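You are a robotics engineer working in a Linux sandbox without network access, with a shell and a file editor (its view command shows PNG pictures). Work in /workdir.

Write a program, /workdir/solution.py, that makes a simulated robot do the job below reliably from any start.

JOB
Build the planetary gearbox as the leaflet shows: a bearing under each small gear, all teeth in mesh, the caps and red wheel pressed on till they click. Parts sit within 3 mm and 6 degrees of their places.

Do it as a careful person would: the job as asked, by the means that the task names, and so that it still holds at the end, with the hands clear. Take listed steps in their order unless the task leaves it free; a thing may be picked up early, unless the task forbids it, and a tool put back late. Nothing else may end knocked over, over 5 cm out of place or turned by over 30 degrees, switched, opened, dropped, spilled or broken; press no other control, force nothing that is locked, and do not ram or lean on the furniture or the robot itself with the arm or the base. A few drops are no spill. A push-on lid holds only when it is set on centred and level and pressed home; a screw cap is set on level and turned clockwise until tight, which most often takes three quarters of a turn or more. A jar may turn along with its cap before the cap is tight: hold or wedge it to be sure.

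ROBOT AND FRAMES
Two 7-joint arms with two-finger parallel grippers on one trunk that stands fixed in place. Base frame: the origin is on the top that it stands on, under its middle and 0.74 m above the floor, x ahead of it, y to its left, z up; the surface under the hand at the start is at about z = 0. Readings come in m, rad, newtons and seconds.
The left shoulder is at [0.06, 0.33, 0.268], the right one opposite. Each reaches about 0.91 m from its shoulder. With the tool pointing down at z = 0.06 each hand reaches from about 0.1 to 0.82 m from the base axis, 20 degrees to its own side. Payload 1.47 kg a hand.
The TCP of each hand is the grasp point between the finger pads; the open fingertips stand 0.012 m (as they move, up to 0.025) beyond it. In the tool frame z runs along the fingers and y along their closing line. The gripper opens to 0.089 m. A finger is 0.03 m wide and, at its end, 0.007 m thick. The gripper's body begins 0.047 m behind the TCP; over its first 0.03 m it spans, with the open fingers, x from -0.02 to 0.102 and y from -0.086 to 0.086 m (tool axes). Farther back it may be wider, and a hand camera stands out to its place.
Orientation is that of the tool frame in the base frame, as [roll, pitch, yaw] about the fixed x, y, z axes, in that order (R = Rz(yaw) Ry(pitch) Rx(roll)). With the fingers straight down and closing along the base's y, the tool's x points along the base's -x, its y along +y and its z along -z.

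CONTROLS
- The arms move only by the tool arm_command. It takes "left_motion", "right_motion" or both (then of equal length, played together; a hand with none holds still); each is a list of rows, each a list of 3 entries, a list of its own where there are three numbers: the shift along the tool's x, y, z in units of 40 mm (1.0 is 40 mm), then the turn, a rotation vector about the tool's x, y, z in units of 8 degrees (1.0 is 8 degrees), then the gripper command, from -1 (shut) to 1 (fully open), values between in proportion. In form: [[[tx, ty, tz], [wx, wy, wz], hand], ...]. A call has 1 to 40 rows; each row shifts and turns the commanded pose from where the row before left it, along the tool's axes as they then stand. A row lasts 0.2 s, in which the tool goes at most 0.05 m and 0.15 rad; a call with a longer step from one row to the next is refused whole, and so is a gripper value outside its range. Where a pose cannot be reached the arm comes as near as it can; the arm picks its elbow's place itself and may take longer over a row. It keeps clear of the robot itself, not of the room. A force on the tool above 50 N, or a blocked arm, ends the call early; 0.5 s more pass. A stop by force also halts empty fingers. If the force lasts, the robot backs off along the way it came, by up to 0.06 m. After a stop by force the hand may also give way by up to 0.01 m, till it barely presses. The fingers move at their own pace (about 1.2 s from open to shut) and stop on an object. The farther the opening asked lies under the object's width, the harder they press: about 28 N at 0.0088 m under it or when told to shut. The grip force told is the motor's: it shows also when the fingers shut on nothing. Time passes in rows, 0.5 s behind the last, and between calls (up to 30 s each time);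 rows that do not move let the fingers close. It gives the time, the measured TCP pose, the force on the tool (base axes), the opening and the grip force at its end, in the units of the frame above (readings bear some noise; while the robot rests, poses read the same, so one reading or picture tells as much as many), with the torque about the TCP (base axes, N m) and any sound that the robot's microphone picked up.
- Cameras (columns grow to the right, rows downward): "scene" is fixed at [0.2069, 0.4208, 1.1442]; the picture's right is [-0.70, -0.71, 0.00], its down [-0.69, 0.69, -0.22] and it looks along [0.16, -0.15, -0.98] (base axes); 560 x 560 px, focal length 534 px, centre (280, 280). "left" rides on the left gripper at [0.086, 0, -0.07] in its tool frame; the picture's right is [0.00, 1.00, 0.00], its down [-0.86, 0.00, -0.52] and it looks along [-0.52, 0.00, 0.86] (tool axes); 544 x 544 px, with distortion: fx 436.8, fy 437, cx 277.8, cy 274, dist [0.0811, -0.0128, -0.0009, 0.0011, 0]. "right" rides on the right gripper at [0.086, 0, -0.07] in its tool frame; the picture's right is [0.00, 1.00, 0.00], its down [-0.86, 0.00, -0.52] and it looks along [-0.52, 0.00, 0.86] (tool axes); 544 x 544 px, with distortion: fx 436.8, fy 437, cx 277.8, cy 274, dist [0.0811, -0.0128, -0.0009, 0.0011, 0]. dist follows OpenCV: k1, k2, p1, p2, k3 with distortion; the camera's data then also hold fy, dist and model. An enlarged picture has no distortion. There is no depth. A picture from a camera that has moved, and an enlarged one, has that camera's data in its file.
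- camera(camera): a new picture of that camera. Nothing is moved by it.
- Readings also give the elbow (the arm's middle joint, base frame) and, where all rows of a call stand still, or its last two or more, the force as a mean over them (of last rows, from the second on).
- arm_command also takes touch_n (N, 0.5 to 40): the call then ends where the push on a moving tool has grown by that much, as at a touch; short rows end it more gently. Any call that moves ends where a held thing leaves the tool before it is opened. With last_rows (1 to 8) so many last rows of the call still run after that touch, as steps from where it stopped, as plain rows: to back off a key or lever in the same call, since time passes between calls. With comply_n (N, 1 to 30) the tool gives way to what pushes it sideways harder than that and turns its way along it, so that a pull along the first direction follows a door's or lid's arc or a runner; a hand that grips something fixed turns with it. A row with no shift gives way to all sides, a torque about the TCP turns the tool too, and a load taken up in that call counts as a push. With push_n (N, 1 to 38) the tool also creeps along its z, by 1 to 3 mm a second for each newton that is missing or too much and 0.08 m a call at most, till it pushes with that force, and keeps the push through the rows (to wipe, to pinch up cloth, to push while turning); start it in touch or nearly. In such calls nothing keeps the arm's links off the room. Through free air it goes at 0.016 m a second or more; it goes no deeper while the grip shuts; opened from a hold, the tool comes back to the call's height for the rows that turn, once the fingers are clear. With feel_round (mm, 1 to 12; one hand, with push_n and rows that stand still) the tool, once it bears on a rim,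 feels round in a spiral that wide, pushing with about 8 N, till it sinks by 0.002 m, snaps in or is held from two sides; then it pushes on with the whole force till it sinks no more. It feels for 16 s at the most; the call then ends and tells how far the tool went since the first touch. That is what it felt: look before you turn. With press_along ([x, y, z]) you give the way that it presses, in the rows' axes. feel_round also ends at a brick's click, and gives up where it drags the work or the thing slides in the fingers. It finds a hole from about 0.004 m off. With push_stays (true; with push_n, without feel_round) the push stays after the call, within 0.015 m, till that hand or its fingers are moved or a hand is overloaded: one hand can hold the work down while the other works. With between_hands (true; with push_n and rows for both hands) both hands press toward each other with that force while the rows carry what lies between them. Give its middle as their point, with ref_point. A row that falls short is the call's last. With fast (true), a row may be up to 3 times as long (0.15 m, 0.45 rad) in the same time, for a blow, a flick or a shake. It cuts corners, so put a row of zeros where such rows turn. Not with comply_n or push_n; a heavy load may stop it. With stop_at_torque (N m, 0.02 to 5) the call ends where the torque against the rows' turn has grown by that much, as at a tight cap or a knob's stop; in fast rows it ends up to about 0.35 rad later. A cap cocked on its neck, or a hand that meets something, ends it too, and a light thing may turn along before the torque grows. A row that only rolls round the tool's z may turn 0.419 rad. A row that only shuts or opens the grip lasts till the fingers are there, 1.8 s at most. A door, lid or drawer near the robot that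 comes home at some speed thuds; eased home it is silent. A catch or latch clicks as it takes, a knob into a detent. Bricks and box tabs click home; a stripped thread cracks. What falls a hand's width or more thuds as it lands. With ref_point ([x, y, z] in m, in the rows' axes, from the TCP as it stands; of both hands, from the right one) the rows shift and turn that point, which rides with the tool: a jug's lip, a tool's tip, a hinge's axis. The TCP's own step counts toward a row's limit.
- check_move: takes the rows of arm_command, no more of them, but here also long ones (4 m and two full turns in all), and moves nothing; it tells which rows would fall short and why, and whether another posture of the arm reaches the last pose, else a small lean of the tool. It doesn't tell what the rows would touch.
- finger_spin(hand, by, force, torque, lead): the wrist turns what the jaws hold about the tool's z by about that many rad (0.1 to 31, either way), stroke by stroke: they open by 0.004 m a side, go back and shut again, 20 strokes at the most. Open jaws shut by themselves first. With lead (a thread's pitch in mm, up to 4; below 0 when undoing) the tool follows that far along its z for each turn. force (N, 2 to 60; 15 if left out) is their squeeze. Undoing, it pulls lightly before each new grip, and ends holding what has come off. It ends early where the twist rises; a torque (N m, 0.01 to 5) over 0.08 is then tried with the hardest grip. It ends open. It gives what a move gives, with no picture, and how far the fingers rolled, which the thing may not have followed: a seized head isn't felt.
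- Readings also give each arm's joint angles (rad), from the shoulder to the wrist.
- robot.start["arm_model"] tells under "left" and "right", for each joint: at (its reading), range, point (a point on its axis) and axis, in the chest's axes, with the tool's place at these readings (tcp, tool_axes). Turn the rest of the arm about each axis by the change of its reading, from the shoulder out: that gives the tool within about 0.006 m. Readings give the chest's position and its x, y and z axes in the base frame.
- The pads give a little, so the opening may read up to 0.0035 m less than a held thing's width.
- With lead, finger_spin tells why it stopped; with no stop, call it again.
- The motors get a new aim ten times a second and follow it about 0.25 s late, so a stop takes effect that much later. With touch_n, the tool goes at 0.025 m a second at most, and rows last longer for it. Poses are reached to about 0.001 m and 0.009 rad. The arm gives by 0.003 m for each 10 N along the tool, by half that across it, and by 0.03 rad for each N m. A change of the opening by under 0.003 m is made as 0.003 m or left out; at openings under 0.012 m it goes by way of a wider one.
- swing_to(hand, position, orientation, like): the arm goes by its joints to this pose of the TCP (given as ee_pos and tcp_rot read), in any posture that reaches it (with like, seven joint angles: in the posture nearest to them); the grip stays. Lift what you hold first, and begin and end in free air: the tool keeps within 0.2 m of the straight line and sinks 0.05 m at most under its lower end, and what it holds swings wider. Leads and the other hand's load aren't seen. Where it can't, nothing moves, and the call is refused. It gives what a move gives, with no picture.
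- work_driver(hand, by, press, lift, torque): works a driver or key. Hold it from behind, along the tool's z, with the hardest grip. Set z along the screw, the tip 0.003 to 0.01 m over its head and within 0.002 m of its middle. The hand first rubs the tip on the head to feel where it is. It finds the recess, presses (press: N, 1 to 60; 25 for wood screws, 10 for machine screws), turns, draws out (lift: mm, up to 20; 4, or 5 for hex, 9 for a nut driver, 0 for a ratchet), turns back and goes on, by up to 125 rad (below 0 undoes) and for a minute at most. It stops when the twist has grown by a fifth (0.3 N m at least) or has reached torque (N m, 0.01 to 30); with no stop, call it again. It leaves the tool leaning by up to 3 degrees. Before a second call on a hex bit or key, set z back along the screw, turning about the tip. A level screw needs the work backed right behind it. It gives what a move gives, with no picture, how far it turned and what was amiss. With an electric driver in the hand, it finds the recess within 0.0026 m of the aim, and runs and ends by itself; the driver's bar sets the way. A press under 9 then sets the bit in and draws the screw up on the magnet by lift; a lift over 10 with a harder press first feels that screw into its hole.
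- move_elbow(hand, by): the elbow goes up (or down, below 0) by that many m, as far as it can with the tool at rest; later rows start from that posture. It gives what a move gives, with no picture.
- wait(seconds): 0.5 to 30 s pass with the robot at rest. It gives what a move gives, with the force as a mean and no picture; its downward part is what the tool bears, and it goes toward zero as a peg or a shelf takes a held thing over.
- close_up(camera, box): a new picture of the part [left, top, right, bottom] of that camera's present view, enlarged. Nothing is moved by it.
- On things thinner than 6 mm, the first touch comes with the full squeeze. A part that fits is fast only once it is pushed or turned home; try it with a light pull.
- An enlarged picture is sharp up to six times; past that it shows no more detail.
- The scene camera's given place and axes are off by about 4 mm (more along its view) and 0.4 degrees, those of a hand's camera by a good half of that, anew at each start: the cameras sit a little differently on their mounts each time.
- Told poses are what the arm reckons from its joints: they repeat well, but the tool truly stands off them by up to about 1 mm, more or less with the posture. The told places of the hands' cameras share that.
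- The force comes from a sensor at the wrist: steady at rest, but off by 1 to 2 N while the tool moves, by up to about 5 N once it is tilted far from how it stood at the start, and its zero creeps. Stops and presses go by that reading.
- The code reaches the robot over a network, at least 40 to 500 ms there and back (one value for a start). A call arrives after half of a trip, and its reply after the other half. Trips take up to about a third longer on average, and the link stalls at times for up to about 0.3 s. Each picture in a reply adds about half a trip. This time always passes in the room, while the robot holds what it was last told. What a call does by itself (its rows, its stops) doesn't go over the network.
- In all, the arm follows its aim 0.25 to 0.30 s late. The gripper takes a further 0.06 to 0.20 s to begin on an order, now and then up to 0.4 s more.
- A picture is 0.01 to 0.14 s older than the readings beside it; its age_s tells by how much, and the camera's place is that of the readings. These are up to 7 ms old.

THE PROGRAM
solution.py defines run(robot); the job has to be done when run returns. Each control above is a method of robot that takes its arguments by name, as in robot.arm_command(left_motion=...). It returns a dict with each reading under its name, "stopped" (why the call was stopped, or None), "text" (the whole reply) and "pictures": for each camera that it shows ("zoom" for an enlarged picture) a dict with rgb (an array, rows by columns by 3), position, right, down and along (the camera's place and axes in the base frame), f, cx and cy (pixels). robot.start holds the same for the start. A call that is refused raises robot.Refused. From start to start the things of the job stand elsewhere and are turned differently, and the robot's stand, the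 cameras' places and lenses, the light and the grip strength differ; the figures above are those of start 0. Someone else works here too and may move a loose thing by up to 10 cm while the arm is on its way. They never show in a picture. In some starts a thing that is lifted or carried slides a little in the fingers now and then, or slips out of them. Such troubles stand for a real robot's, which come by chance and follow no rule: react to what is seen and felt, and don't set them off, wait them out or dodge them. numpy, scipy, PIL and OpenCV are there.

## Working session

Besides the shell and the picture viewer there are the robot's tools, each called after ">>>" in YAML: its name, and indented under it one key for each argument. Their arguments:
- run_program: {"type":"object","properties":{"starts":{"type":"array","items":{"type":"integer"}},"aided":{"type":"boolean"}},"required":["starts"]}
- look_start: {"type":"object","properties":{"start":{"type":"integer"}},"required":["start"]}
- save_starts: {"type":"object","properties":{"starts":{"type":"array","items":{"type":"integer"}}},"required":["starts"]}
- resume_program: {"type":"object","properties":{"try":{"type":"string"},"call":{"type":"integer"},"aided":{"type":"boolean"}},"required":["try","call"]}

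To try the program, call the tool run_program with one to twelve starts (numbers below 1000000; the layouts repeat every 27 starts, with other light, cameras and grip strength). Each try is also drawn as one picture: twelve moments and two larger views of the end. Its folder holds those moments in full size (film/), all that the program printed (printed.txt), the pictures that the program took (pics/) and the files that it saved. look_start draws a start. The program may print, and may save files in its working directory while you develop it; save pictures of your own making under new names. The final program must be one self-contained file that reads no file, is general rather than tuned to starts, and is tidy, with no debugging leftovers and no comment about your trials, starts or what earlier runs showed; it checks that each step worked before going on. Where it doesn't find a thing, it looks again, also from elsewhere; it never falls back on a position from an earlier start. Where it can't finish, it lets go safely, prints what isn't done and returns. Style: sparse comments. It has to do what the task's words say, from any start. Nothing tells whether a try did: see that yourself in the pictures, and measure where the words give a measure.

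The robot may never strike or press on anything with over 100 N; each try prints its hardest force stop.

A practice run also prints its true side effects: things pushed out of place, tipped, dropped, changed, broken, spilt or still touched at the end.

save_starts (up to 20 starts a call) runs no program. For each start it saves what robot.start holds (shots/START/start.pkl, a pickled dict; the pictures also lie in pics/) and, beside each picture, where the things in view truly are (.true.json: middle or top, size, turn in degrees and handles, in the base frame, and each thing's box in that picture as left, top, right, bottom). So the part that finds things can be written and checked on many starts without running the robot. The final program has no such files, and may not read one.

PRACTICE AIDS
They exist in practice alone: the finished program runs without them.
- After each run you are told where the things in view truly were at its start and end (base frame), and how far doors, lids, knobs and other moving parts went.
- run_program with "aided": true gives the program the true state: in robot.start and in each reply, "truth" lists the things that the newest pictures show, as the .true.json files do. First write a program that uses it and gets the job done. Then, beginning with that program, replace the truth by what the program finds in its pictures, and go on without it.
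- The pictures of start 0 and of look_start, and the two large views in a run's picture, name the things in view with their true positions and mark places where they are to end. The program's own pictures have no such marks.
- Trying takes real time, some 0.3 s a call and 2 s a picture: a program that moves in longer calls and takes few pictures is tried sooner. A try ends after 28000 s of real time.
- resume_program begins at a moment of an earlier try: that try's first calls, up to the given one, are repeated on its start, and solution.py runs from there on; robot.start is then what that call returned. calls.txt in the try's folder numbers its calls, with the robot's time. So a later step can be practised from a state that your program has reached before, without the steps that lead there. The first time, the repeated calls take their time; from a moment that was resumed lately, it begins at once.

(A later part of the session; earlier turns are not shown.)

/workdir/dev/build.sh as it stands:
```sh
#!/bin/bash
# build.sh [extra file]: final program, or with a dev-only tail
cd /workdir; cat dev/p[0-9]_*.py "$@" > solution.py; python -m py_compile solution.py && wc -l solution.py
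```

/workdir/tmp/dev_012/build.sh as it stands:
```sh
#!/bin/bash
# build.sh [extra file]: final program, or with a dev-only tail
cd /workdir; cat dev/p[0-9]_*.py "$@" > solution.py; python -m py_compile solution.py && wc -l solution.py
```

```bash
cd /workdir; cat dev/p7_table.py dev/e_log.py
```

```text
# ---------------------------------------------------------------- knowing the table and moving over it

CELLS = np.arange(-.64, .22, .02), span(.74, .02)
SAFE_HEIGHT = .062
STATION_STEP = 20 * DEG


class Table:
    """What is known to lie on the table, and the arms' ways between it."""

    def __init__(self, robot):
        self.robot = robot
        self.arms = [Arm(robot, hand) for hand in HANDS]
        self.loose, self.built, self.base = [], [], None
        self.wood, self.barred = {}, []
        self.dropped, self.lost_at = None, None
        self.random = np.random.default_rng(0)
        views = [View(robot.start['pictures'][name]) for name in ('scene', *HANDS)]
        support = self.lay_out(views)
        for attempt in range(4):
            if support[1:].sum() > 4:
                break
            foot = (self.room.gap_to_leaflet(self.cells) < .06) & (self.room.local(self.cells)[:, 0] < 0)
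            arm, tool, _ = sorted(self.outlooks, key=lambda o: -(o[2][0] & foot).sum())[3 * attempt]
            with contextlib.suppress(Trouble):
                self.travel(arm, tool)
            views.append(arm.look())
            support = self.lay_out(views)

    def lay_out(self, views):
        """The leaflet leans before the wall, so it tells where the table and the wall are."""
        leaflet, support = find_leaflet(views)
        self.room = Room(leaflet, {arm.hand: arm.chain for arm in self.arms})
        self.cells = apply(leaflet, grid(*CELLS, [0]))
        self.bare = np.zeros(len(self.cells), bool)
        self.unseen = np.tile(self.room.on_table(self.cells), (2, 1))
        self.stations = {arm.hand: self.plan_stations(arm) for arm in self.arms}
        self.shoulders = {arm.hand: self.plan_shoulders(arm) for arm in self.arms}
        self.outlooks = self.plan_outlooks()
        return support

    def holder(self):
        return next((arm for arm in self.arms if arm.load), None)

    def clicks(self):
        return sum(arm.clicks for arm in self.arms)

    def other(self, arm):
        return self.arms[arm is self.arms[0]]

    def things(self, but=None):
        return [t for t in [self.base, *self.built, *self.loose] if t is not None and t is not but]

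    def move_base(self, T):
        change = T @ inverse(self.base.pose)
        for thing in [self.base, *self.built]:
            thing.pose = change @ thing.pose

    # ------------------------------------------------------------ ways

    def gaps(self, arm, q, body, things, other=None):
        """For each posture the gaps to the room and to the things, and the height of the hand's lowest point."""
        gripper, links = carried(arm.chain.forward(q)[0], body), arm.chain.balls(q)
        room = self.room.gap(arm.hand, links, gripper)
        # The other arm counts as it stands or, if it is still to make way, by its shoulder turned aside.
        choices = self.shoulders[self.other(arm).hand] if other is None else [other.balls()]
        balls = np.concatenate([links, gripper], 1)
        room = np.minimum(room, np.max([gap_to_balls(balls, choice) for choice in choices], 0) + .005)
        for count, (hand, posture) in enumerate(self.barred, 1):
            room[(hand == arm.hand) & (distance(q, posture) < .15 * count ** .5)] = -.05
        return room, gap_to_things(gripper, things), (gripper[..., 2] - gripper[..., 3]).min(1)

    def plan_stations(self, arm):
        """Postures in the open, to pass through and to wait in."""
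        places = ((.21, .22), (.27, .14), (.27, .3), (.38, .16), (.38, .32), (.52, .16), (.52, .3), (.64, .2))
        q, fine = arm.chain.solve([arm.chain.around(*place, azimuth, turn) for place in places
                                   for azimuth in span(2.8, STATION_STEP) for turn in span(2.4, 1.2)])
        gripper = carried(arm.chain.forward(q)[0], arm.body())
        return q[fine & (self.room.gap(arm.hand, arm.chain.balls(q), gripper) > .02)]

    def outward(self, arm):
        """How many steps each station is turned away from the robot's middle."""
        return np.rint(self.stations[arm.hand][:, 0] * arm.chain.signs[0] * np.sign(arm.chain.shoulder[1]) / STATION_STEP)

    def plan_shoulders(self, arm):
        """Where the shoulder's bulge is with the arm ahead, and turned as far outward as the room lets it."""
        steps = self.outward(arm)
        last = next(i for i in itertools.count() if i + 1 not in steps)
        return arm.chain.balls(self.stations[arm.hand][[abs(steps - i).argmin() for i in (0, last)]])[:, :1]

    def route(self, arm, goal, other=None):
        """The postures to swing through on the way to the goal posture."""
        ends, things, body = np.array([arm.joints, goal]), self.things(), arm.body()

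        def gap(q):
            room, near, low = self.gaps(arm, q, body, things, other)
            return np.min([room, near + .005, low - SAFE_HEIGHT + .02], 0)

        # A way may be as tight as its ends are, but only close to them.
        tight = gap(ends).clip(-.02) - .003
        roomy = lambda q: gap(q) > (tight + .03 * distance(q[:, None], ends)).min(1).clip(None, .02)
        free = lambda a, b: roomy(between([a, b], .06)[1:]).all()
        if free(*ends):
            return ends
        steps = [(*shift, height) for shift in grid(span(.07, .07), span(.07, .07)) for height in (.02, .12)]
        q, fine = arm.chain.solve([shifted(T, step) for T in arm.chain.forward(ends)[0] for step in steps])
        nearby = (ends + self.random.normal(size=(100, 2, 7)) * (.25, .2, 0, .2, .4, .3, .6)).reshape(-1, 7)
        nodes = np.vstack([q[fine], nearby[arm.chain.comfortable(nearby)], self.stations[arm.hand]])
        way = find_way(np.vstack([ends, nodes[roomy(nodes)]]), free)
        if way is None:
            raise Trouble(f'the {arm.hand} arm finds no free way')
        return way

    def go(self, arm, way):
        """Swings in short legs, which keep to the way. A refused leg is halved till the refused posture is known."""
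        legs = [q for a, b in zip(way, way[1:]) for q in np.linspace(a, b, int(abs(b - a)[0] / 1.1) + 2)[1:]]
        while legs:
            try:
                if not arm.swing(legs[0]):
                    raise Trouble(f'the {arm.hand} arm was stopped on its way')
                legs.pop(0)
            except self.robot.Refused:
                log('REFUSED', arm.hand, arm.joints, legs[0], self.other(arm).joints)
                if distance(arm.joints, legs[0]) < .1:
                    self.barred.append((arm.hand, legs[0]))
                    raise Trouble(f'the {arm.hand} arm would meet the robot')
                legs.insert(0, (arm.joints + legs[0]) / 2)

    def park(self, arm, swept):
        """Takes the arm as well clear of the swept balls as it can get, unless it is so already."""
        def crowding(q):
            gaps = np.array([gap_to_balls(balls[:, None], swept) for balls in arm.balls(q)])
            return np.log(np.exp(-gaps / .025).sum(1))

        now = crowding(arm.joints[None])[0]
        if now < -2.5:
            return
        q = self.stations[arm.hand][self.outward(arm) > -5]
        crowded = crowding(q)
        q, crowded = q[crowded < now - .3], crowded[crowded < now - .3]
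        q = q[np.argsort(crowded.clip(-6) + .3 * distance(q, arm.joints))]
        for _ in range(4):
            if len(q):
                with contextlib.suppress(Trouble):
                    return self.go(arm, self.route(arm, q[0], self.other(arm)))
                q = q[abs(q[:, 0] - q[0, 0]) > .5]

    def travel(self, arm, tool):
        """Takes the hand to a pose in free air, with the other arm out of its way."""
        (goal,), (fine,) = arm.chain.solve([tool])
        if not fine:
            raise Trouble(f'the {arm.hand} arm cannot reach there')
        other = self.other(arm)
        for attempt in range(3):
            try:
                way = self.route(arm, goal) if attempt < 2 else [goal, goal]
                self.park(other, arm.balls(between(way, .2)).reshape(-1, 4))
                if self.gaps(arm, goal[None], arm.body(), [], other)[0] < -.02:
                    raise Trouble(f'the {other.hand} arm is in the way')
                return self.go(arm, self.route(arm, goal, other))
            except Trouble as trouble:
                log('travel:', trouble)
                if attempt == 2 or self.gaps(arm, goal[None], arm.body(), [])[0] < -.02:
                    self.barred.append((arm.hand, goal))
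                    raise
                self.park(arm, np.array([[*other.chain.shoulder, .55]]))

    # ------------------------------------------------------------ looking about

    def clear_part(self, arm, view):
        """The pixels that show the table top or what stands on it."""
        coarse = view.size // 6
        points = view.drop((grid(np.arange(coarse[0]), np.arange(coarse[1])) + .5) * view.size / coarse)
        balls = np.vstack([carried(arm.tool, arm.body()[::2]), self.other(arm).balls()]) + (0, 0, 0, .004)
        balls = balls[norm(balls[:, :3] - view.eye) > .06]
        clear = self.room.on_table(points) & (norm(points - view.eye) < .7)
        clear[clear] = self.room.in_sight(view.eye, points[clear], balls)
        return cv2.resize(clear.reshape(coarse).T.astype(np.uint8), view.size, interpolation=cv2.INTER_NEAREST) > 0

    def covered(self, visible):
        """The cells on which a small thing, and a large one, would show whole."""
        visible = visible.reshape(len(CELLS[0]), -1).astype(np.uint8)
        discs = (cv2.getStructuringElement(cv2.MORPH_ELLIPSE, (size, size)) for size in (3, 9))
        return np.array([cv2.erode(visible, disc).ravel() > 0 for disc in discs])

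    def observe(self, arm):
        """Takes a wide picture and brings what is known of the table up to date."""
        view = arm.look()
        clear, colours = self.clear_part(arm, view), log_colours(view.rgb, 1)
        wood = wood_colour(colours[clear])
        if wood is not None:
            self.wood[arm.hand] = wood
        masks = colour_masks(colours - self.wood.get(arm.hand, (.25, -.35, 5.2)))
        pixels = view.project(self.cells)
        visible = view.inside(pixels) & view.lookup(clear, pixels)
        self.unseen &= ~self.covered(visible)
        self.bare[visible] = view.lookup(cv2.blur(masks['wood'].astype(np.float32), (9, 9)), pixels[visible]) > .9
        for thing in list(self.loose):
            outline = silhouette(view, thing.kind, thing.pose) > 0
            if outline.any() and view.inside(view.project(thing.middle)) and (masks['wood'] & clear)[outline].mean() > .75:
                self.loose.remove(thing)
        for thing in self.built:
            drawn = cv2.dilate(silhouette(view, thing.kind, thing.pose), np.ones((9, 9), np.uint8))
            masks[KINDS[thing.kind].colour] &= drawn == 0
        for thing in spot_things(view, masks, clear, self.poses_of):
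            self.note(thing)
        return view

    def on_base(self, point, margin=0.):
        return bool(self.base and abs(apply(inverse(self.base.pose), point)[:2]).max() < .075 + margin)

    def poses_of(self, kind, place):
        """The likely and the unlikely poses of a thing seen there; one that was measured likely lies as it did."""
        likely, unlikely = resting_poses(kind, kind == self.dropped, self.on_base(place, .03))
        known = [t.pose for t in self.loose if t.kind == kind and t.measured and apart(t.middle, place) < t.size + .02]
        return (known[:1], likely + unlikely) if known else (likely, unlikely)

    def note(self, thing):
        if thing.kind == 'base':
            self.base = self.base or thing
        elif thing.kind == self.dropped or not self.on_base(thing.middle):
            twin = min((t for t in self.loose if t.kind == thing.kind), key=lambda t: apart(t.middle, thing.middle), default=None)
            if twin is None or apart(twin.middle, thing.middle) > twin.shape.radius + (.03 if thing.kind == self.dropped else .01):
                self.loose.append(thing)
            elif thing.doubt < 1.5 * twin.doubt:
                twin.measured &= np.allclose(twin.pose[2], thing.pose[2])
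                twin.pose, twin.doubt, twin.others = thing.pose, thing.doubt, thing.others

    def plan_outlooks(self):
        """Poses to look over the table from, with the cells that each would cover."""
        found = []
        for arm in self.arms:
            tools = [arm.chain.around(*place, azimuth, turn, pitch * DEG)
                     for azimuth in span(150, 15) * DEG for place in ((.24, .26), (.38, .3), (.52, .3), (.63, .24))
                     for turn, pitch in ((0, 20), (1.5, 0), (-1.5, 0), (2.6, 0), (-2.6, 0))]
            q, fine = arm.chain.solve(tools)
            fine &= self.gaps(arm, q, arm.body(), [])[0] > .05
            for tool in itertools.compress(tools, fine):
                view = arm.sight(tool)
                pixels = view.project(self.cells)
                visible = view.inside(pixels) & (pixels[:, 1] < .68 * view.size[1]) & self.room.on_table(self.cells)
                visible[visible] = self.room.in_sight(view.eye, self.cells[visible], POLE[:0])
                found.append((arm, tool, self.covered(visible)))
        return found

    def missing(self, wanted):
        known = [t.kind for t in self.things() if t not in self.built]
        return [kind for kind, count in wanted.items() if known.count(kind) < count]

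    def search(self, wanted, near=None):
        """Looks over the table till as many loose things of each kind are known as wanted."""
        outlooks = list(self.outlooks)
        centre = apply(self.room.leaflet, (-.2, 0, 0)) if near is None else near
        worth = 1 / (1 + (apart(self.cells, centre) / (.5 if near is None else .12)) ** 4) + .002
        for fresh in range(2):
            if fresh or near is not None:
                self.unseen[:] = self.room.on_table(self.cells)
            while self.missing(wanted):
                sizes = sorted({int(kind in LARGE) for kind in self.missing(wanted)})
                gains = np.array([(cover & self.unseen)[sizes].sum(0) @ worth for _, _, cover in outlooks])
                if not gains.any():
                    break
                effort = [1 + .3 * apart(tool[:3, 3], arm.aim[:3, 3]) for arm, tool, _ in outlooks]
                arm, tool, _ = outlooks.pop(np.argmax(gains / effort))
                try:
                    self.travel(arm, tool)
                except Trouble:
                    continue
                self.observe(arm)
        return not self.missing(wanted)


def distance(a, b):
    """How far apart two postures are; the wrist's joints move less of the arm."""
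    return norm((a - b) * [1, 1, 1, .7, .4, .4, .3])


def between(postures, step):
    return np.vstack([np.linspace(a, b, int(distance(a, b) / step) + 2) for a, b in zip(postures, postures[1:])])


def find_way(nodes, free):
    """From the first node to the second by free legs, which are tested only as they come into question."""
    lengths = distance(nodes[:, None], nodes)
    near = lengths <= np.percentile(lengths, 3, axis=1).clip(.65)
    before, queue = {}, [(0, 0, 0, 0)]
    while 1 not in before:
        if not queue:
            return None
        _, gone, i, parent = heapq.heappop(queue)
        if i not in before and (i == 0 or free(nodes[parent], nodes[i])):
            before[i] = parent
            for j in np.flatnonzero(near[i] | near[:, i]):
                heapq.heappush(queue, (gone + lengths[i, j] + 2 * lengths[j, 1], gone + lengths[i, j], j, i))
    way = [1]
    while way[-1] != 0:
        earlier = [before[way[-1]]]
        while earlier[-1] != 0:
            earlier.append(before[earlier[-1]])
        way.append(next((i for i in earlier[:0:-1] if free(nodes[i], nodes[way[-1]])), earlier[0]))
    return nodes[way[::-1]]


import pickle, time
_log, _pics, _t0, _state = open('log.txt', 'w'), [], time.time(), {'clock': 0, 'calls': 0, 'truth': []}


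def log(*items):
    text = ' '.join(np.array2string(np.asarray(i), precision=2, suppress_small=True, separator=',', floatmode='fixed').replace(' ', '')
                    if isinstance(i, (float, np.ndarray, np.floating)) else str(i) for i in items)
    _log.write(f"[{_state['calls']} {_state['clock']:.0f}s p{len(_pics)}] {text}\n")
    _log.flush()
    if 'TROUBLE' in text:
        _state['n'] = _state.get('n', 0) + 1
        if _state['n'] < 4:
            print(_state['calls'], text[8:70])
        t = _state.get('table')
        if t is not None and _state['n'] < 12:
            pickle.dump(dict(leaflet=t.room.leaflet, bare=t.bare, barred=t.barred, dropped=t.dropped, wood=t.wood,
                             things=[[(x.kind, x.pose) for x in xs if x] for xs in ([t.base], t.built, t.loose)],
                             arms=[(a.joints, a.gap, a.mount, a.load and (a.load.kind, a.load.pose)) for a in t.arms]),
                        open(f"t{_state['calls']}.pkl", 'wb'))


_prepare = prepare


def prepare(table):
    _state['table'] = table
    _prepare(table)


class _Spy:
    def __init__(self, robot):
        self._robot = robot
        self.start, self.Refused = robot.start, robot.Refused

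    def __getattr__(self, name):
        def call(**k):
            r = getattr(self._robot, name)(**k)
            _state['calls'] += 1
            _state['clock'] = r.get('clock', _state['clock'])
            for picture in (r.get('pictures') or {}).values():
                _pics.append(_state['calls'])
                pickle.dump(dict(picture, truth=r.get('truth'), last=_state.get('last')), open(f'p{len(_pics):03d}.pkl', 'wb'))
            if name in ('arm_command', 'swing_to'):
                _state['last'] = {key: v for key, v in r.items() if key not in ('pictures', 'truth')}
                if r['stopped'] and 'as much as was asked' not in r['stopped']:
                    log('STOP', name, r['stopped'])
            return r
        return call


_run = run


def run(robot):
    pickle.dump(robot.start, open('start.pkl', 'wb'))
    try:
        _run(_Spy(robot))
    finally:
        log('end', round(time.time() - _t0))
```

```bash
cd /workdir; cat dev/p8_skills.py
```

```text
# ---------------------------------------------------------------- measuring

GOOD_FIT, SURE_FIT = .6, .75
FIXED = 1e-6


def screens_for(table, arm, view, thing):
    near = [t for t in table.things(thing) if apart(t.middle, thing.middle) < t.shape.radius + thing.shape.radius + .06]
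    return arm.screens(view) + [(t.pose, t.shape.drums) for t in near]


def own_turns(kind, half=np.pi, step=.7 * MM):
    """Turns about a thing's axis that are worth trying."""
    return yaws(min(half, KINDS[kind].pitch / 2), step / SHAPES[kind].radius)


def fit_standing(view, thing, screens, reach=5 * MM):
    spread = (reach, reach, .5 * MM, .004, .004, .3 if KINDS[thing.kind].pitch else FIXED)
    return Fit(view, thing.shape, thing.pose, spread, screens).solve((reach, reach, 0), own_turns(thing.kind))


def fit_askew(view, thing, screens, lean):
    """Fits a thing that may lean by so much more or less, and lie a little higher or lower."""
    spin = .3 if KINDS[thing.kind].pitch else FIXED
    leans = [(*turn, 0) for turn in grid(span(lean, .05), span(lean, .05))] if thing.kind in LARGE else [(0, 0, 0)]
    reach, axes = .012 if thing.kind in LARGE else .003, thing.pose[:3, :3]
    rough, _ = Fit(view, thing.shape, thing.pose, (.005, .005, .005, lean, lean, spin), screens, axes).solve(
        (reach, reach, .003), own_turns(thing.kind, .1 if thing.kind == 'cover' else np.pi, 1.5 * MM), 1.5 * MM)
    fit = Fit(view, thing.shape, rough, (.003, .003, .004, lean, lean, spin), screens, rough[:3, :3])
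    return fit.solve((.002, .002, .003), leans, MM)


def settle(view, thing):
    """Turns a reversible thing's better end up, and puts one that is nearly on the table onto it."""
    if thing.kind in REVERSIBLE and thing.pose[2, 2] < 0:
        thing.pose = turned(thing.pose, np.pi * thing.pose[:3, 0], thing.middle)
    if abs(thing.bottom) < .003 and thing.kind != 'cover':
        thing.pose = shifted(thing.pose, view.drop(view.project(thing.middle), thing.middle[2] - thing.bottom) - thing.middle)


def measure(table, arm, thing):
    """Finds a loose thing's pose in an enlarged picture; False if it is not there."""
    unsure = thing.kind == table.dropped and not thing.measured
    view = arm.zoom(thing.middle, thing.size + (.012 if unsure or thing.kind in LARGE else .005))
    screens, fits = screens_for(table, arm, view, thing), []
    for T in (thing.pose, *thing.others):
        guess = Thing(thing.kind, T)
        if lean_of(T) < DEG and thing.kind != 'cover':
            T, quality = fit_standing(view, guess, screens)
            fits.append((quality + .04, T))
        if not fits or fits[-1][0] < SURE_FIT or lean_of(T) > DEG or thing.kind == 'cover':
            fits.append(fit_askew(view, guess, screens, .25 if unsure else .1)[::-1])
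        if not unsure and fits[-1][0] > SURE_FIT:
            break
    quality, T = max(fits, key=lambda fit: fit[0])
    log('measured', thing.kind, Thing(thing.kind, T).middle / MM, 'yaw', yaw_of(T) / DEG, 'lean', lean_of(T) / DEG, 'n', len(fits), 'q', quality)
    if quality > GOOD_FIT:
        thing.pose, thing.others, thing.measured = T, (), True
        if lean_of(T) > DEG:
            settle(view, thing)
    return quality > GOOD_FIT


def measure_load(arm, view, reach):
    """Fits the held thing anew, as it may have slid or swivelled between the pads."""
    tool, load = arm.tool_in(view), arm.load
    spin = .05 if KINDS[load.kind].pitch else FIXED
    held = Thing(load.kind, tool @ load.pose)
    axes = held.pose[:3, :3] @ flat(0, 0, 0, yaw_of(inverse(load.pose)))[:3, :3]
    axes = np.c_[np.cross(tool[:3, 1], axes[:, 2]), tool[:3, 1], axes[:, 2]]
    fit = Fit(view, held.shape, held.pose, (reach, .7 * MM, reach, .01, min(20 * reach, .2), spin), arm.screens(view)[:1],
              axes, apply(tool, arm.hold.at))
    turns = [turn + (0, swivel, 0) for turn in own_turns(load.kind, .6 * reach / load.shape.radius)
             for swivel in span(30 * reach, .1)]
    T, quality = fit.solve((reach, .6 * MM, reach), turns, max(.6 * MM, .1 * reach))
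    if quality < GOOD_FIT:
        log('in hand LOST', quality)
        return False
    load.pose = inverse(tool) @ T
    # Distance is what a picture tells worst, so the height at which it was taken counts more, unless it has slid.
    slid = load.middle - Thing(load.kind, inverse(arm.hold.tool)).middle
    ray, up = unit(load.middle - apply(inverse(tool), view.eye)), load.pose[:3, 2]
    log('in hand', slid / MM, turn_of(load.pose @ arm.hold.tool) / DEG, 'ray', slid @ ray / MM, 'q', quality)
    if norm(slid) < .0025 and load.kind not in LARGE:
        load.pose = shifted(load.pose, -.6 * (slid @ up) * (ray @ up) / max((ray @ up) ** 2, .5) * ray)
    return True


def fit_base(table, arm, view, reach=.005, turn=.03, step=MM):
    base = table.base
    spread = (reach, reach, .3 * MM if arm.calibrated else .003, .001, .001, turn)
    fit = Fit(view, base.shape, level(base.pose), spread, screens_for(table, arm, view, base))
    return fit.solve((reach, reach, 0), yaws(turn, 10 * step), step, 4)


def locate_base(table, arm):
    """Brings the base's pose up to date from where the hand is; gives the picture."""
    view = arm.look()
    T, quality = fit_base(table, arm, view)
    change = inverse(table.base.pose) @ T
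    log('base', change[:3, 3] / MM, turn_of(change) / MM, 'z', T[2, 3] / MM, 'q', quality)
    if quality < GOOD_FIT:
        seek_base(table, arm)
        raise Trouble('the base was not where it had been')
    table.move_base(T)
    return view


def seek_base(table, arm):
    """Looks for the base from higher up, all round where it stood."""
    arm.rise(.14)
    view, last, fits = arm.look(), level(table.base.pose), []
    for place in grid(span(.1, .05), span(.1, .05), [0]):
        table.move_base(shifted(last, place))
        fits.append(fit_base(table, arm, view, .028, .6, 4 * MM))
    T, quality = max(fits, key=lambda fit: fit[1])
    log('sought', T[:3, 3] / MM, yaw_of(T) / DEG, 'q', quality)
    table.move_base(T if quality > GOOD_FIT else last)
    table.loose = [t for t in table.loose if not table.on_base(t.middle)]


def read_gears(table, arm, view):
    """Brings the turns of the sun and the planets up to date, as far as their teeth show."""
    for gear in (t for t in table.built if t.kind in GEARS):
        screens = screens_for(table, arm, view, gear)
        teeth = Shape(gear_teeth(), gear.shape.drums, gear.shape.sides[:0])
        if len(visible_edges(view, teeth, gear.pose, screens)) > 40:
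            fit = Fit(view, teeth, gear.pose, (.5 * MM, .5 * MM, .4 * MM, .003, .003, .3), screens)
            T, quality = fit.solve(turns=own_turns(gear.kind))
            if quality > GOOD_FIT:
                gear.pose = gear.pose @ flat(0, 0, 0, yaw_of(inverse(gear.pose) @ T))


def orient_base(table, arm):
    """Finds the bare base's turn, of which only the pins tell the quarter."""
    base, spread = table.base, (.01, .01, .01, .01, .01, .1)
    table.travel(arm, table.random.permutation(lookouts(table, arm, base, 3))[0])
    view = table.observe(arm)
    rough, _ = Fit(view, base.shape, base.pose, spread, arm.screens(view)).solve((.014, .014, .01), yaws(.15, .025), 2 * MM, 6)
    pins = Shape(base.shape.edges[norm(base.shape.edges[:, :2]) < .05], base.shape.drums, base.shape.sides[:4])
    quarters = [rough @ flat(0, 0, 0, i * np.pi / 2) for i in range(4)]
    quality = [Fit(view, pins, T, [MM] * 3 + [.003] * 3, arm.screens(view)).refine(np.zeros(6), .3 * MM)[0] for T in quarters]
    log('orient', rough[:3, 3] / MM, np.array(quality))
    second, best = np.sort(quality)[-2:]
    if best > .5 and best > second + .1:
        base.pose, base.measured = level(quarters[np.argmax(quality)]), True


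def lookouts(table, arm, thing, least):
    """Poses over a thing with the camera on all the sides that the arm allows, at least so many."""
    inward = unit((arm.chain.shoulder - thing.middle) * (1, 1, 0))
    for offset in (0, .04, -.04, .08, -.08, .13, -.13):
        tips = thing.middle * (1, 1, 0) + offset * inward + (.13 + abs(offset)) * UP
        tools = np.array([tool_at(tips, yaw, gap=WIDE_OPEN) for yaw in np.arange(24) * 15 * DEG])
        q, fine = arm.chain.solve(tools)
        fine &= table.gaps(arm, q, arm.body(), [])[0] > .025
        fine &= [arm.lens.inside(arm.sight(tool).project(thing.middle), 90) for tool in tools]
        if fine.sum() >= least:
            return tools[fine][np.argsort(q[fine, 6] * -np.sign(arm.joints[6] + 1e-9))]
    raise Trouble(f'the {arm.hand} hand cannot look down on the {thing.kind}')


def calibrate(table, arm, thing):
    """Looks at one thing from several sides; what does not agree is the error of the camera's mount."""
    large, tools, seen = thing.kind in LARGE, lookouts(table, arm, thing, 10), []
    for i in np.linspace(0, len(tools) - 1, 5).astype(int):
        if len(seen) < 4 or len(tools) < 20:
            with contextlib.suppress(Trouble):
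                table.travel(arm, tools[i])
                view = arm.look() if large else arm.zoom(thing.middle, thing.size + .015)
                spread = (.01, .01, .01, .01, .01, .05 if KINDS[thing.kind].pitch else FIXED)
                fit = Fit(view, thing.shape, thing.pose, spread, screens_for(table, arm, view, thing))
                T, quality = fit.solve((.012, .012, .012), own_turns(thing.kind, .03 if thing.measured else .1, 1.5 * MM), 1.5 * MM, 6)
                log('  calib', T[:3, 3] / MM, quality)
                if quality > GOOD_FIT + .1:
                    seen.append((view.told, inverse(view.frame) @ T))
                    thing.pose, thing.measured = level(T, thing.pose[2, 3]), True

    def misfit(x):
        mount, true = pose(x[:3], x[3:6]), thing.pose @ pose(x[6:9], x[9:])
        errors = [inverse(true) @ told @ mount @ T for told, T in seen]
        return np.r_[np.ravel([(E[:3, 3] / (.2 * MM), turn_of(E) * large / .002) for E in errors]),
                     x[:3] / (.0025, .0025, .005), x[3:6] / .004, (true[2, 3] - thing.pose[2, 3]) / (.3 * MM), x[9:] / (.004, .004, 1)]

    if len(seen) >= 3:
        x = least_squares(misfit, np.zeros(12), x_scale=MM).x
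        log('calibrated', arm.hand, thing.kind, len(seen), x / MM, 'rms', np.sqrt((misfit(x) ** 2).mean()))
        if (misfit(x) ** 2).mean() < 1.5:
            arm.mount, arm.calibrated = pose(x[:3], x[3:6]), True
            thing.pose = thing.pose @ flat(*x[6:8], 0, x[11])


# ---------------------------------------------------------------- ways to hold a thing

HOVER = .12
PICK_SLACK, PLACE_SLACK = .013, .005
PITCHES = np.array([0, 15, -15, 30, -30, 38, -38, 45, -45, 55]) * DEG


@dataclass
class Hold:
    """The tool in the thing's frame, the gripped point in the tool's, the width there, and the turn after which it repeats."""
    tool: np.ndarray
    at: np.ndarray
    width: float
    step: float

    def tools(self, T):
        axis = T[:3, 2] if lean_of(T) < TIPPED else UP
        return np.array([turned(T @ self.tool, a * axis, T[:3, 3]) for a in np.arange(0, 2 * np.pi - 1e-6, self.step)])


def pinch(at, yaw, pitch, width, step=15 * DEG):
    """The fingertips come down to the point; leaning about its closing line, the tool grips with their low corner."""
    inset = min(1.6 * MM / max(abs(np.tan(pitch)), 1e-9), .015)
    tool = tool_at(at + inset * abs(np.sin(pitch)) * UP, yaw, pitch, width) @ pose((np.sign(pitch) * (.015 - inset), 0, 0))
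    return Hold(tool, apply(inverse(tool), at + .004 * UP), width, step)


def holds(kind, pitch):
    spec = KINDS[kind]
    if kind == 'ring':
        wall = (.066 - spec.width / 2) * heading(5 * DEG) + spec.tips * UP
        return [pinch(wall, side * 90 * DEG + 5 * DEG, pitch, spec.width, spec.pitch) for side in (-1, 1)]
    if kind in GEARS:
        # On the flats of its hub a gear does not turn as the fingers shut.
        return [pinch(spec.tips * UP, turn * DEG, pitch, spec.width, spec.pitch) for turn in ((7.5, 22.5) if pitch else (7.5,))]
    return [pinch(spec.tips * UP, 0, pitch, spec.width, spec.pitch if kind == 'cover' else 15 * DEG)]


def righting_holds(thing):
    """Holds with which a turn about the closing line stands a fallen thing up, or lays one on its side that is upside down."""
    lean, top = lean_of(thing.pose), np.arctan2(*thing.pose[1::-1, 2])
    turn = min(lean, 100 * DEG) if lean < 135 * DEG else lean - 90 * DEG
    width = .038 if thing.kind in GEARS else KINDS[thing.kind].width
    waist = apply(thing.pose, (.007 if thing.kind in GEARS else .6 * thing.shape.height) * UP)
    corner = np.r_[waist[:2], max(waist[2] - .007, thing.bottom + .0015)]
    for share in (.65, .55, -.45, .45, -.35):
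        for toward in [top] if lean < 170 * DEG else np.arange(12) * 30 * DEG:
            hold = pinch(corner, toward + np.pi * (share > 0), share * turn, width, 2 * np.pi)
            after = turned(thing.pose, turn * heading(toward - np.pi / 2) * (1 if lean < 170 * DEG else -1))
            yield replace(hold, tool=inverse(thing.pose) @ hold.tool), after


def hover_over(tool):
    """The tool raised till what it holds is clear of all that stands on the table."""
    return raised(tool, max(HOVER - tool[2, 3], .06))


def best_tool(table, arm, hold, T, but, slack, near=None, least=-1):
    """The roomiest way for the arm to apply the hold to a thing at T: a score and the tool's pose, or None."""
    tools = hold.tools(T)
    if near is not None:
        tools = tools[norm(turn_of(tools @ inverse(near))) < np.clip(.6 * hold.step, .4, 1)]
    if not len(tools) or apart(T[:3, 3], arm.chain.shoulder) > 1:
        return None
    q, fine = arm.chain.solve(np.concatenate([tools, [hover_over(tool) for tool in tools]]))
    fine = fine.reshape(2, -1).all(0) & (abs(np.subtract(*q.reshape(2, -1, 7))).max(1) < 1)
    if not fine.any():
        return None
    q = q.reshape(2, -1, 7)[:, fine]
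    body = gripper_balls(min(hold.width + slack, WIDE_OPEN))
    room, things, _ = (g.reshape(2, -1).min(0) for g in table.gaps(arm, q.reshape(-1, 7), body, table.things(but)))
    floor = table.gaps(arm, q[0], body[body[:, 2] < -.02], [])[2]
    score = np.minimum(room / .035, 1) + np.minimum(things / .005, 1) - .03 * abs(q[1, :, 6])
    if near is not None:
        score -= .3 * norm(turn_of(tools[fine] @ inverse(near)))
    score[(room < 0) | (things < .3 * MM) | (floor < .008)] = -1
    return (score.max(), tools[fine][score.argmax()]) if score.max() > least else None


def free_spots(table, thing, count=25):
    """Bare places with room for the thing and the fingers, nearest the way to the base first."""
    need = thing.shape.radius + .035
    size = 2 * int(np.ceil(need / .02)) + 1
    bare = cv2.erode(table.bare.reshape(len(CELLS[0]), -1).astype(np.uint8), cv2.getStructuringElement(cv2.MORPH_ELLIPSE, (size, size)))
    spots = table.cells[bare.ravel() > 0]
    for other in table.things(thing):
        spots = spots[apart(spots, other.middle) > need + other.shape.radius + (.03 if other is table.base else 0)]
    spots = spots[np.argsort(apart(spots, table.base.middle) + .5 * apart(spots, thing.middle))]
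    chosen = []
    for spot in spots:
        if len(chosen) < count and all(apart(spot, other) > .045 for other in chosen):
            chosen.append(spot)
    return chosen


def resting_places(table, arm, thing, hold, attitude):
    """Poses with that attitude in which the arm can well set the thing down."""
    for spot in free_spots(table, thing):
        placed = Thing(thing.kind, attitude)
        T = shifted(attitude, spot - np.r_[placed.middle[:2], placed.bottom])
        if best_tool(table, arm, replace(hold, step=min(hold.step, 90 * DEG)), T, thing, PICK_SLACK, least=1.7):
            yield T


def plan(table, things, seat):
    """Which thing an arm takes and how; and where to set it down first, if no hold serves for both ends."""
    kind, standing = things[0].kind, [t for t in things if not t.tipped]
    for least, pitches in itertools.product((1.25, -1), (PITCHES[:1], PITCHES[:3], PITCHES)) if standing else ():
        finishers = [(arm, hold, found[0] - abs(pitch)) for pitch in pitches for arm in table.arms for hold in holds(kind, pitch)
                     if (found := best_tool(table, arm, hold, seat, things[0], PLACE_SLACK, least=least))]
        direct = [(score + found[0], thing, arm, hold, found[1]) for thing in standing for arm, hold, score in finishers
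                  if (found := best_tool(table, arm, hold, thing.pose, thing, PICK_SLACK, least=least))]
        if direct:
            return *max(direct, key=lambda d: d[0] - .2 * apart(d[2].aim[:3, 3], d[1].middle))[1:], None
        for thing, pitch, arm in itertools.product(standing if finishers else (), PITCHES, table.arms):
            for hold in holds(kind, pitch):
                hold.step = hold.step if kind in LARGE else 5 * DEG
                found = best_tool(table, arm, hold, thing.pose, thing, PICK_SLACK, least=least)
                for T in resting_places(table, arm, thing, hold, level(thing.pose)) if found else ():
                    if any(best_tool(table, a, h, T, thing, PICK_SLACK, least=1.7) for a, h, _ in finishers):
                        return thing, arm, hold, found[1], T
    for least, thing in itertools.product((1.25, -1), (t for t in things if t.tipped and kind not in LARGE)):
        for (hold, after), arm in itertools.product(righting_holds(thing), table.arms):
            found = best_tool(table, arm, hold, thing.pose, thing, PICK_SLACK, least=least)
            for T in resting_places(table, arm, thing, hold, after) if found else ():
                return thing, arm, hold, found[1], T
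    raise Trouble(f'there is no way to bring the {kind} to its place')


# ---------------------------------------------------------------- taking and setting

def pick(table, arm, thing, hold, tool):
    arm.open(hold.width + PICK_SLACK)
    table.travel(arm, hover_over(tool))
    expected = replace(thing)
    table.observe(arm)
    if thing not in table.loose or apart(thing.middle, expected.middle) > .025:
        raise Trouble(f'the {thing.kind} is no longer there')
    if not measure(table, arm, thing):
        table.loose.remove(thing)
        raise Trouble(f'what looked like a {thing.kind} is none')
    if (thing.tipped or expected.tipped) and norm(turn_of(thing.pose @ inverse(expected.pose))) > 8 * DEG:
        raise Trouble(f'the {thing.kind} lies otherwise than it seemed')
    if not arm.calibrated and lean_of(thing.pose) < DEG:
        here = arm.aim
        with contextlib.suppress(Trouble):
            calibrate(table, arm, thing)
        table.travel(arm, here)
    found = best_tool(table, arm, hold, thing.pose, thing, PICK_SLACK, arm.aim)
    if not found:
        raise Trouble(f'there is no room to take the {thing.kind}')
    tool = found[1]
    above = raised(tool, 2 * (thing.middle[2] - thing.bottom) + .006)
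    arm.follow(line(arm.aim, above, .01)[:-1])
    arm.follow(line(arm.aim, above, .004) + line(above, tool, .003), touch_n=6)
    if (arm.tool - tool)[2, 3] > .003:
        thing.measured = False
        raise Trouble(f'the fingers met something above the {thing.kind}')
    arm.open(0)
    log('closed', arm.gap / MM, (arm.tool - tool)[:3, 3] / MM, arm.read('wrist_force'))
    if not -.005 < arm.gap - hold.width < .003:
        arm.open(hold.width + PICK_SLACK)
        raise Trouble(f'the {thing.kind} is not between the fingers')
    table.loose.remove(thing)
    tool = shifted(tool, (arm.tool - tool)[:3, 3])
    arm.hold = replace(hold, tool=inverse(thing.pose) @ tool, step=min(hold.step, 90 * DEG) if hold.step < 6 else 15 * DEG)
    arm.load = Thing(thing.kind, inverse(arm.hold.tool))
    lift(arm)
    check_load(arm)


def lift(arm):
    clear = raised(arm.aim, .014)
    arm.follow(line(arm.aim, clear, .004) + line(clear, hover_over(arm.aim), .015))


def check_load(arm):
    if not arm.holding:
        raise Trouble(f'the {arm.load.kind} has slipped out')


def let_go(arm, slack):
    arm.open(arm.hold.width + slack)
    arm.load = None
    lift(arm)


def carry(table, arm, T, slack):
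    found = best_tool(table, arm, arm.hold, T, None, slack)
    if not found:
        raise Trouble(f'there is no room for the {arm.load.kind}')
    table.travel(arm, hover_over(found[1]))
    check_load(arm)


def tool_for(arm, T):
    """The tool's pose that brings the load to T, or to the nearest pose that is as good."""
    off = yaw_of(inverse(T) @ arm.aim @ arm.load.pose)
    pitch = KINDS[arm.load.kind].pitch if arm.load.kind != 'wheel' else 0
    return T @ flat(0, 0, 0, off - wrap(off, pitch) if pitch else off) @ inverse(arm.load.pose)


def lower(arm, tool, start, force):
    """Goes down till the load touches, slowly from the start height on; gives the height that is left."""
    slow = raised(tool, min(start, (arm.aim - tool)[2, 3]))
    arm.follow(line(arm.aim, slow, .003) + line(slow, raised(tool, -.004), .0012), touch_n=force)
    return (arm.tool - tool)[2, 3]


def set_down(table, arm, T):
    """Sets the load on a bare place, upright if it is held nearly so."""
    carry(table, arm, T, PICK_SLACK)
    view = table.observe(arm)
    measure_load(arm, view, .005) or measure_load(arm, view, .012)
    thing = Thing(arm.load.kind, arm.aim @ arm.load.pose, .001, measured=True)
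    if any(apart(t.middle, thing.middle) < t.shape.radius + thing.shape.radius + .015 for t in table.things()):
        raise Trouble('something lies on the bare place')
    if not thing.tipped:
        thing.pose = turned(thing.pose, np.cross(thing.pose[:3, 2], UP))
    thing.pose = raised(thing.pose, -thing.bottom)
    tool = thing.pose @ inverse(arm.load.pose)
    fingers = carried(tool, gripper_balls(arm.gap))
    tool = raised(tool, max(-(fingers[:, 2] - fingers[:, 3]).min(), 0))
    arm.slide(raised(tool, .03), .012)
    height = lower(arm, tool, .005, 5)
    log('set down', height / MM, 'drop', (tool @ arm.load.pose - thing.pose)[2, 3] / MM)
    check_load(arm)
    if height > .006:
        raise Trouble('something lies on the bare place')
    arm.rise(MM)
    let_go(arm, PICK_SLACK)
    thing.measured = thing.kind != table.dropped
    table.loose.append(thing)


def put_aside(table, arm):
    held = Thing(arm.load.kind, arm.aim @ arm.load.pose)
    for T in itertools.islice(resting_places(table, arm, held, arm.hold, held.pose if held.tipped else level(held.pose)), 1):
        return set_down(table, arm, T)
    raise Trouble(f'there is no place to set the {held.kind} down')
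```

```bash
cd /workdir; cat dev/p9_job.py
```

```text
# ---------------------------------------------------------------- the job

@dataclass
class Step:
    """at: the seat on the base. entry: the height above it of the first touch. caught: below this it cannot fall off."""
    kind: str
    at: np.ndarray
    entry: float
    caught: float


STEPS = ([Step('bearing', p + .014 * UP, .013, .008) for p in PINS]
         + [Step('sun', .014 * UP, .008, .005)]
         + [Step('planet', p + .014 * UP, .014, .005) for p in PINS[1:]]
         + [Step('ring', .012 * UP, .016, .008)]
         + [Step('spacer', p + .012 * UP, .048, .036) for p in POSTS]
         + [Step('cover', .041 * UP, .023, .012)]
         + [Step('cap', p + .05 * UP, .010, .005) for p in POSTS]
         + [Step('wheel', .052 * UP, .012, .006)])
ATTEMPTS = 24


def seat_of(table, step):
    """Where the part belongs, turned so that its teeth meet the gaps of the gears already there."""
    turns = lambda kind: np.array([yaw_of(t.pose) - yaw_of(table.base.pose) for t in table.built if t.kind == kind])
    turn = 0.
    if step.kind == 'planet':
        turn = GEAR_PITCH / 2 - turns('sun')[0]
    elif step.kind == 'ring':
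        turn = np.angle(np.exp(12j * turns('planet')).mean()) / 36 + RING_PITCH / 2
    return table.base.pose @ flat(*step.at, turn)


def line_up(table, arm, step):
    """Brings the load just over its seat; gives the tool's pose for the seat."""
    carry(table, arm, seat_of(table, step), PLACE_SLACK)
    view = locate_base(table, arm)
    if step.kind in ('planet', 'ring'):
        read_gears(table, arm, view)
    seat = seat_of(table, step)
    seen = measure_load(arm, view, .005) or measure_load(arm, view, .012)
    tool = tool_for(arm, seat)
    fingers = carried(tool[None], gripper_balls(arm.gap))
    if not seen or lean_of(arm.aim @ arm.load.pose) > 15 * DEG or gap_to_things(fingers, table.things())[0] < -MM:
        raise Trouble(f'the {step.kind} does not sit well in the fingers')
    arm.slide(raised(tool, step.entry + .007), .008)
    check_load(arm)
    held = Thing(step.kind, arm.aim @ arm.load.pose)
    view = arm.zoom(held.middle, held.size + .004)
    if not measure_load(arm, view, .002):
        raise Trouble(f'the {step.kind} does not sit well in the fingers')
    # The arm strays a little from its aim, and about half of that lasts.
    stray = (arm.tool_in(view) - arm.aim)[:3, 3]
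    return shifted(tool_for(arm, seat), -.5 * stray)


def insert(table, arm, step, misses):
    """Sets the load on its seat; after a miss, the aim is varied a little."""
    tool = shifted(line_up(table, arm, step), .7 * MM * (misses > 1) * heading(2.4 * misses))
    height = lower(arm, tool, step.entry + .003, 5)
    log('lowered', height / MM, tool[:3, :3].T @ (arm.tool - tool)[:3, 3] / MM, tool[:3, :3].T @ arm.read('wrist_force'))
    for _ in range(3):
        before = height
        if .002 < height < step.entry - .001:
            height = lower(arm, tool, height, 9)
            log('  again', height / MM, tool[:3, :3].T @ (arm.tool - tool)[:3, 3] / MM, tool[:3, :3].T @ arm.read('wrist_force'))
        if before - height < .001:
            break
    check_load(arm)
    if not -.003 < height < step.caught:
        raise Trouble(f'the {step.kind} does not go in')
    seat = seat_of(table, step)
    part = Thing(step.kind, seat @ flat(0, 0, 0, yaw_of(inverse(seat) @ arm.aim @ arm.load.pose)))
    let_go(arm, PLACE_SLACK)
    return part


def inspect(table, arm, part, step):
    """Checks that the part is down on its seat. If not, it counts as loose again."""
    view = arm.zoom(part.middle, part.size + .008)
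    spin = .1 if KINDS[part.kind].pitch else FIXED
    fit = Fit(view, part.shape, part.pose, (.001, .001, .006, .04, .04, spin), screens_for(table, arm, view, part))
    T, quality = fit.solve((.0018, .0018, .006), own_turns(part.kind), keep=5)
    change = inverse(part.pose) @ T
    log('seated', change[:3, 3] / MM, turn_of(change) / DEG, 'q', quality)
    too_high = change[2, 3] > .002 + step.caught * (part.kind in PRESSED)
    if quality < GOOD_FIT or norm(change[:2, 3]) > .004 or lean_of(change) > 4 * DEG or too_high:
        table.dropped = part.kind
        if quality > GOOD_FIT:
            table.loose.append(Thing(part.kind, T, measured=True))
        else:
            table.lost_at = part.middle
        raise Trouble(f'the {part.kind} is not in its place')
    part.pose = part.pose @ flat(0, 0, 0, yaw_of(change))


def press(table, arm, part):
    """Presses a part with the shut fingertips till it clicks."""
    choices = itertools.product((1.25, -1), PITCHES, ((arm, arm.aim), (arm, None), (table.other(arm), None)))
    for least, pitch, (arm, near) in choices:
        if found := best_tool(table, arm, pinch(part.shape.height * UP, 0, pitch, 0.), part.pose, part, 0., near, least):
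            break
    else:
        raise Trouble(f'there is no room to press the {part.kind}')
    tool, clicks = found[1], table.clicks()
    if near is None or apart(arm.aim[:3, 3], tool[:3, 3]) > .04:
        table.travel(arm, raised(tool, .04))
    arm.slide(raised(tool, .025), .01)
    arm.open(0)
    arm.slide(raised(tool, .01), .005)
    for options in ({'touch_n': 20}, {'touch_n': 38}, {}):
        arm.slide(raised(tool, -.02), .001, **options)
        log('pressed', (arm.tool - tool)[:3, 3] / MM, arm.reply.get('heard'))
        if table.clicks() > clicks:
            break
    arm.rise(.04)


def recover(table):
    """Notes a load that is gone, and brings the hands up into free air."""
    for arm in table.arms:
        if arm.load and not arm.holding:
            log('LOST', arm.load.kind, arm.tool[:3, 3] / MM)
            table.dropped, table.lost_at, arm.load = arm.load.kind, arm.tool[:3, 3] * (1, 1, 0), None
        if arm.aim[2, 3] < HOVER - .005:
            clear = raised(arm.aim, min(HOVER - arm.aim[2, 3], .014))
            arm.follow(line(arm.aim, clear, .003) + line(clear, raised(arm.aim, HOVER - arm.aim[2, 3]), .01))


def fetch(table, step):
    """Takes the step's part, or brings it a stage nearer to that. One that lies on the base comes first."""
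    unbuilt = KINDS[step.kind].count - sum(t.kind == step.kind for t in table.built)
    table.search({step.kind: 1 if table.lost_at is None else unbuilt}, table.lost_at)
    table.lost_at = None
    things = [t for t in table.loose if t.kind == step.kind]
    if not things:
        table.dropped = step.kind
        raise Trouble(f'no {step.kind} is to be seen')
    try:
        thing, arm, hold, tool, spot = plan(table, [t for t in things if table.on_base(t.middle)] or things, seat_of(table, step))
    except Trouble:
        table.barred.clear()
        table.loose = [t for t in table.loose if t not in things]
        raise
    log('plan', arm.hand, thing.middle / MM, spot is not None, 'pitch', lean_of(tool @ DOWN) / DEG, 'lean', lean_of(thing.pose) / DEG)
    pick(table, arm, thing, hold, tool)
    if spot is not None:
        set_down(table, arm, spot)
    return spot is None


def do_step(table, step):
    """Gets one part into its place. A hold that has failed three times is given up for a new one."""
    part, misses, why, ready = None, 0, 'it took too many attempts', False
    for attempt in range(ATTEMPTS):
        log('----', step.kind, attempt)
        try:
            if table.holder() and (not ready or misses and misses % 3 == 0):
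                ready = False
                put_aside(table, table.holder())
                misses += misses > 0
            if not part:
                ready = bool(table.holder()) or fetch(table, step)
                if not ready:
                    continue
                arm, clicks, misses = table.holder(), table.clicks(), misses + 1
                placed = insert(table, arm, step, misses - 1)
                inspect(table, arm, placed, step)
                table.built.append(part := placed)
            if step.kind in GEARS:
                read_gears(table, arm, arm.look())
            if step.kind in PRESSED and table.clicks() == clicks:
                press(table, arm, part)
                if table.clicks() == clicks:
                    raise Trouble(f'the {step.kind} does not click')
            return table.barred.clear()
        except Trouble as trouble:
            log('TROUBLE', trouble)
            why = trouble
            recover(table)
    raise Trouble(why)


def prepare(table):
    """Finds the parts and the base's turn, and corrects the hand cameras on the largest things in their reach."""
    table.search({kind: spec.count for kind, spec in KINDS.items()})
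    for attempt in range(8):
        if table.base and not table.base.measured:
            arms = sorted(table.arms, key=lambda a: abs(apart(a.chain.shoulder, table.base.middle) - .42))
            with contextlib.suppress(Trouble):
                orient_base(table, arms[attempt % 2])
        if table.base and table.base.measured:
            break
        if not table.base or attempt % 2:
            near, table.base = table.base and table.base.middle, None
            table.search({'base': 1}, near)
    else:
        raise Trouble('the base is not to be seen')
    for arm, thing in itertools.product(arms, [table.base] + [t for t in table.loose if t.kind == 'ring']):
        if not arm.calibrated:
            with contextlib.suppress(Trouble):
                calibrate(table, arm, thing)
    table.barred.clear()


def withdraw(table):
    """Sets down what is still held, and takes the hands away from the work."""
    table.barred.clear()
    for _ in range(3):
        recover(table)
        with contextlib.suppress(Trouble):
            if table.holder():
                put_aside(table, table.holder())
    for arm in table.arms if table.base else ():
        table.park(arm, np.array([[*table.base.middle, .15]]))


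def run(robot):
    table, done = Table(robot), 0
    try:
        prepare(table)
        for step in STEPS:
            do_step(table, step)
            done += 1
        print('The gearbox is built.')
    except Trouble as trouble:
        print(f'Stopped, as {trouble}. Not done:', ', '.join(step.kind for step in STEPS[done:]))
    withdraw(table)
```

```bash
cd /workdir; dev/build.sh dev/e_log.py; cat tmp/an.py | head -40
```

```text
2021 solution.py
import sys,re,glob,numpy as np
from collections import defaultdict
np.set_printoptions(precision=2,suppress=True,linewidth=220)
D=defaultdict(lambda:defaultdict(list))
vec=lambda l:[[*map(float,m.split(','))] for m in re.findall(r'\[([-\d.,]+)\]',l)]
for f in sorted(glob.glob(f'/workdir/runs/{sys.argv[1]}*/log.txt')):
    kind=None; tt=''
    for l in open(f):
        w=l.split('] ',1)[1].split()
        if w[0]=='TEST_TURN': tt=w[1]
        if w[0]=='----': kind=w[1]
        k=kind
        if w[0]=='lowered': D['lowered'][k].append(float(w[1]))
        if w[0]=='again': D['again'][k].append(float(w[1]))
        if w[0]=='seated': v=vec(l); D['seated q'][k].append(float(w[-1])); D['seated xy'][k].append(np.hypot(*v[0][:2])); D['seated z'][k].append(v[0][2]); D['seated yaw'+tt][k].append(abs(v[1][2]))
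        if w[0]=='base': v=vec(l); D['base q'][k].append(float(w[-1])); D['base xy'][k].append(np.hypot(*v[0][:2])); D['base tilt'][k].append(np.hypot(*v[1][:2])); D['base z'][k].append(float(w[-3]))
        if w[:2]==['in','hand'] and w[2]!='LOST': D['ray'][k].append(float(w[-3])); D['hand q'][k].append(float(w[-1])); D['hand yaw'+tt][k].append(abs(vec(l)[1][2]))
        if w[0]=='measured': D['meas q'][k].append(float(w[-1]))
        if w[0]=='click': D['click'][k].append(w[1]=='True')
for name in sorted(D):
    print(name.ljust(14),' | '.join(f'{k[:3]} {min(v):.2f} {np.median(v):.2f} {max(v):.2f}' for k,v in D[name].items() if not('yaw' in name and k not in('sun','planet','ring'))))
```

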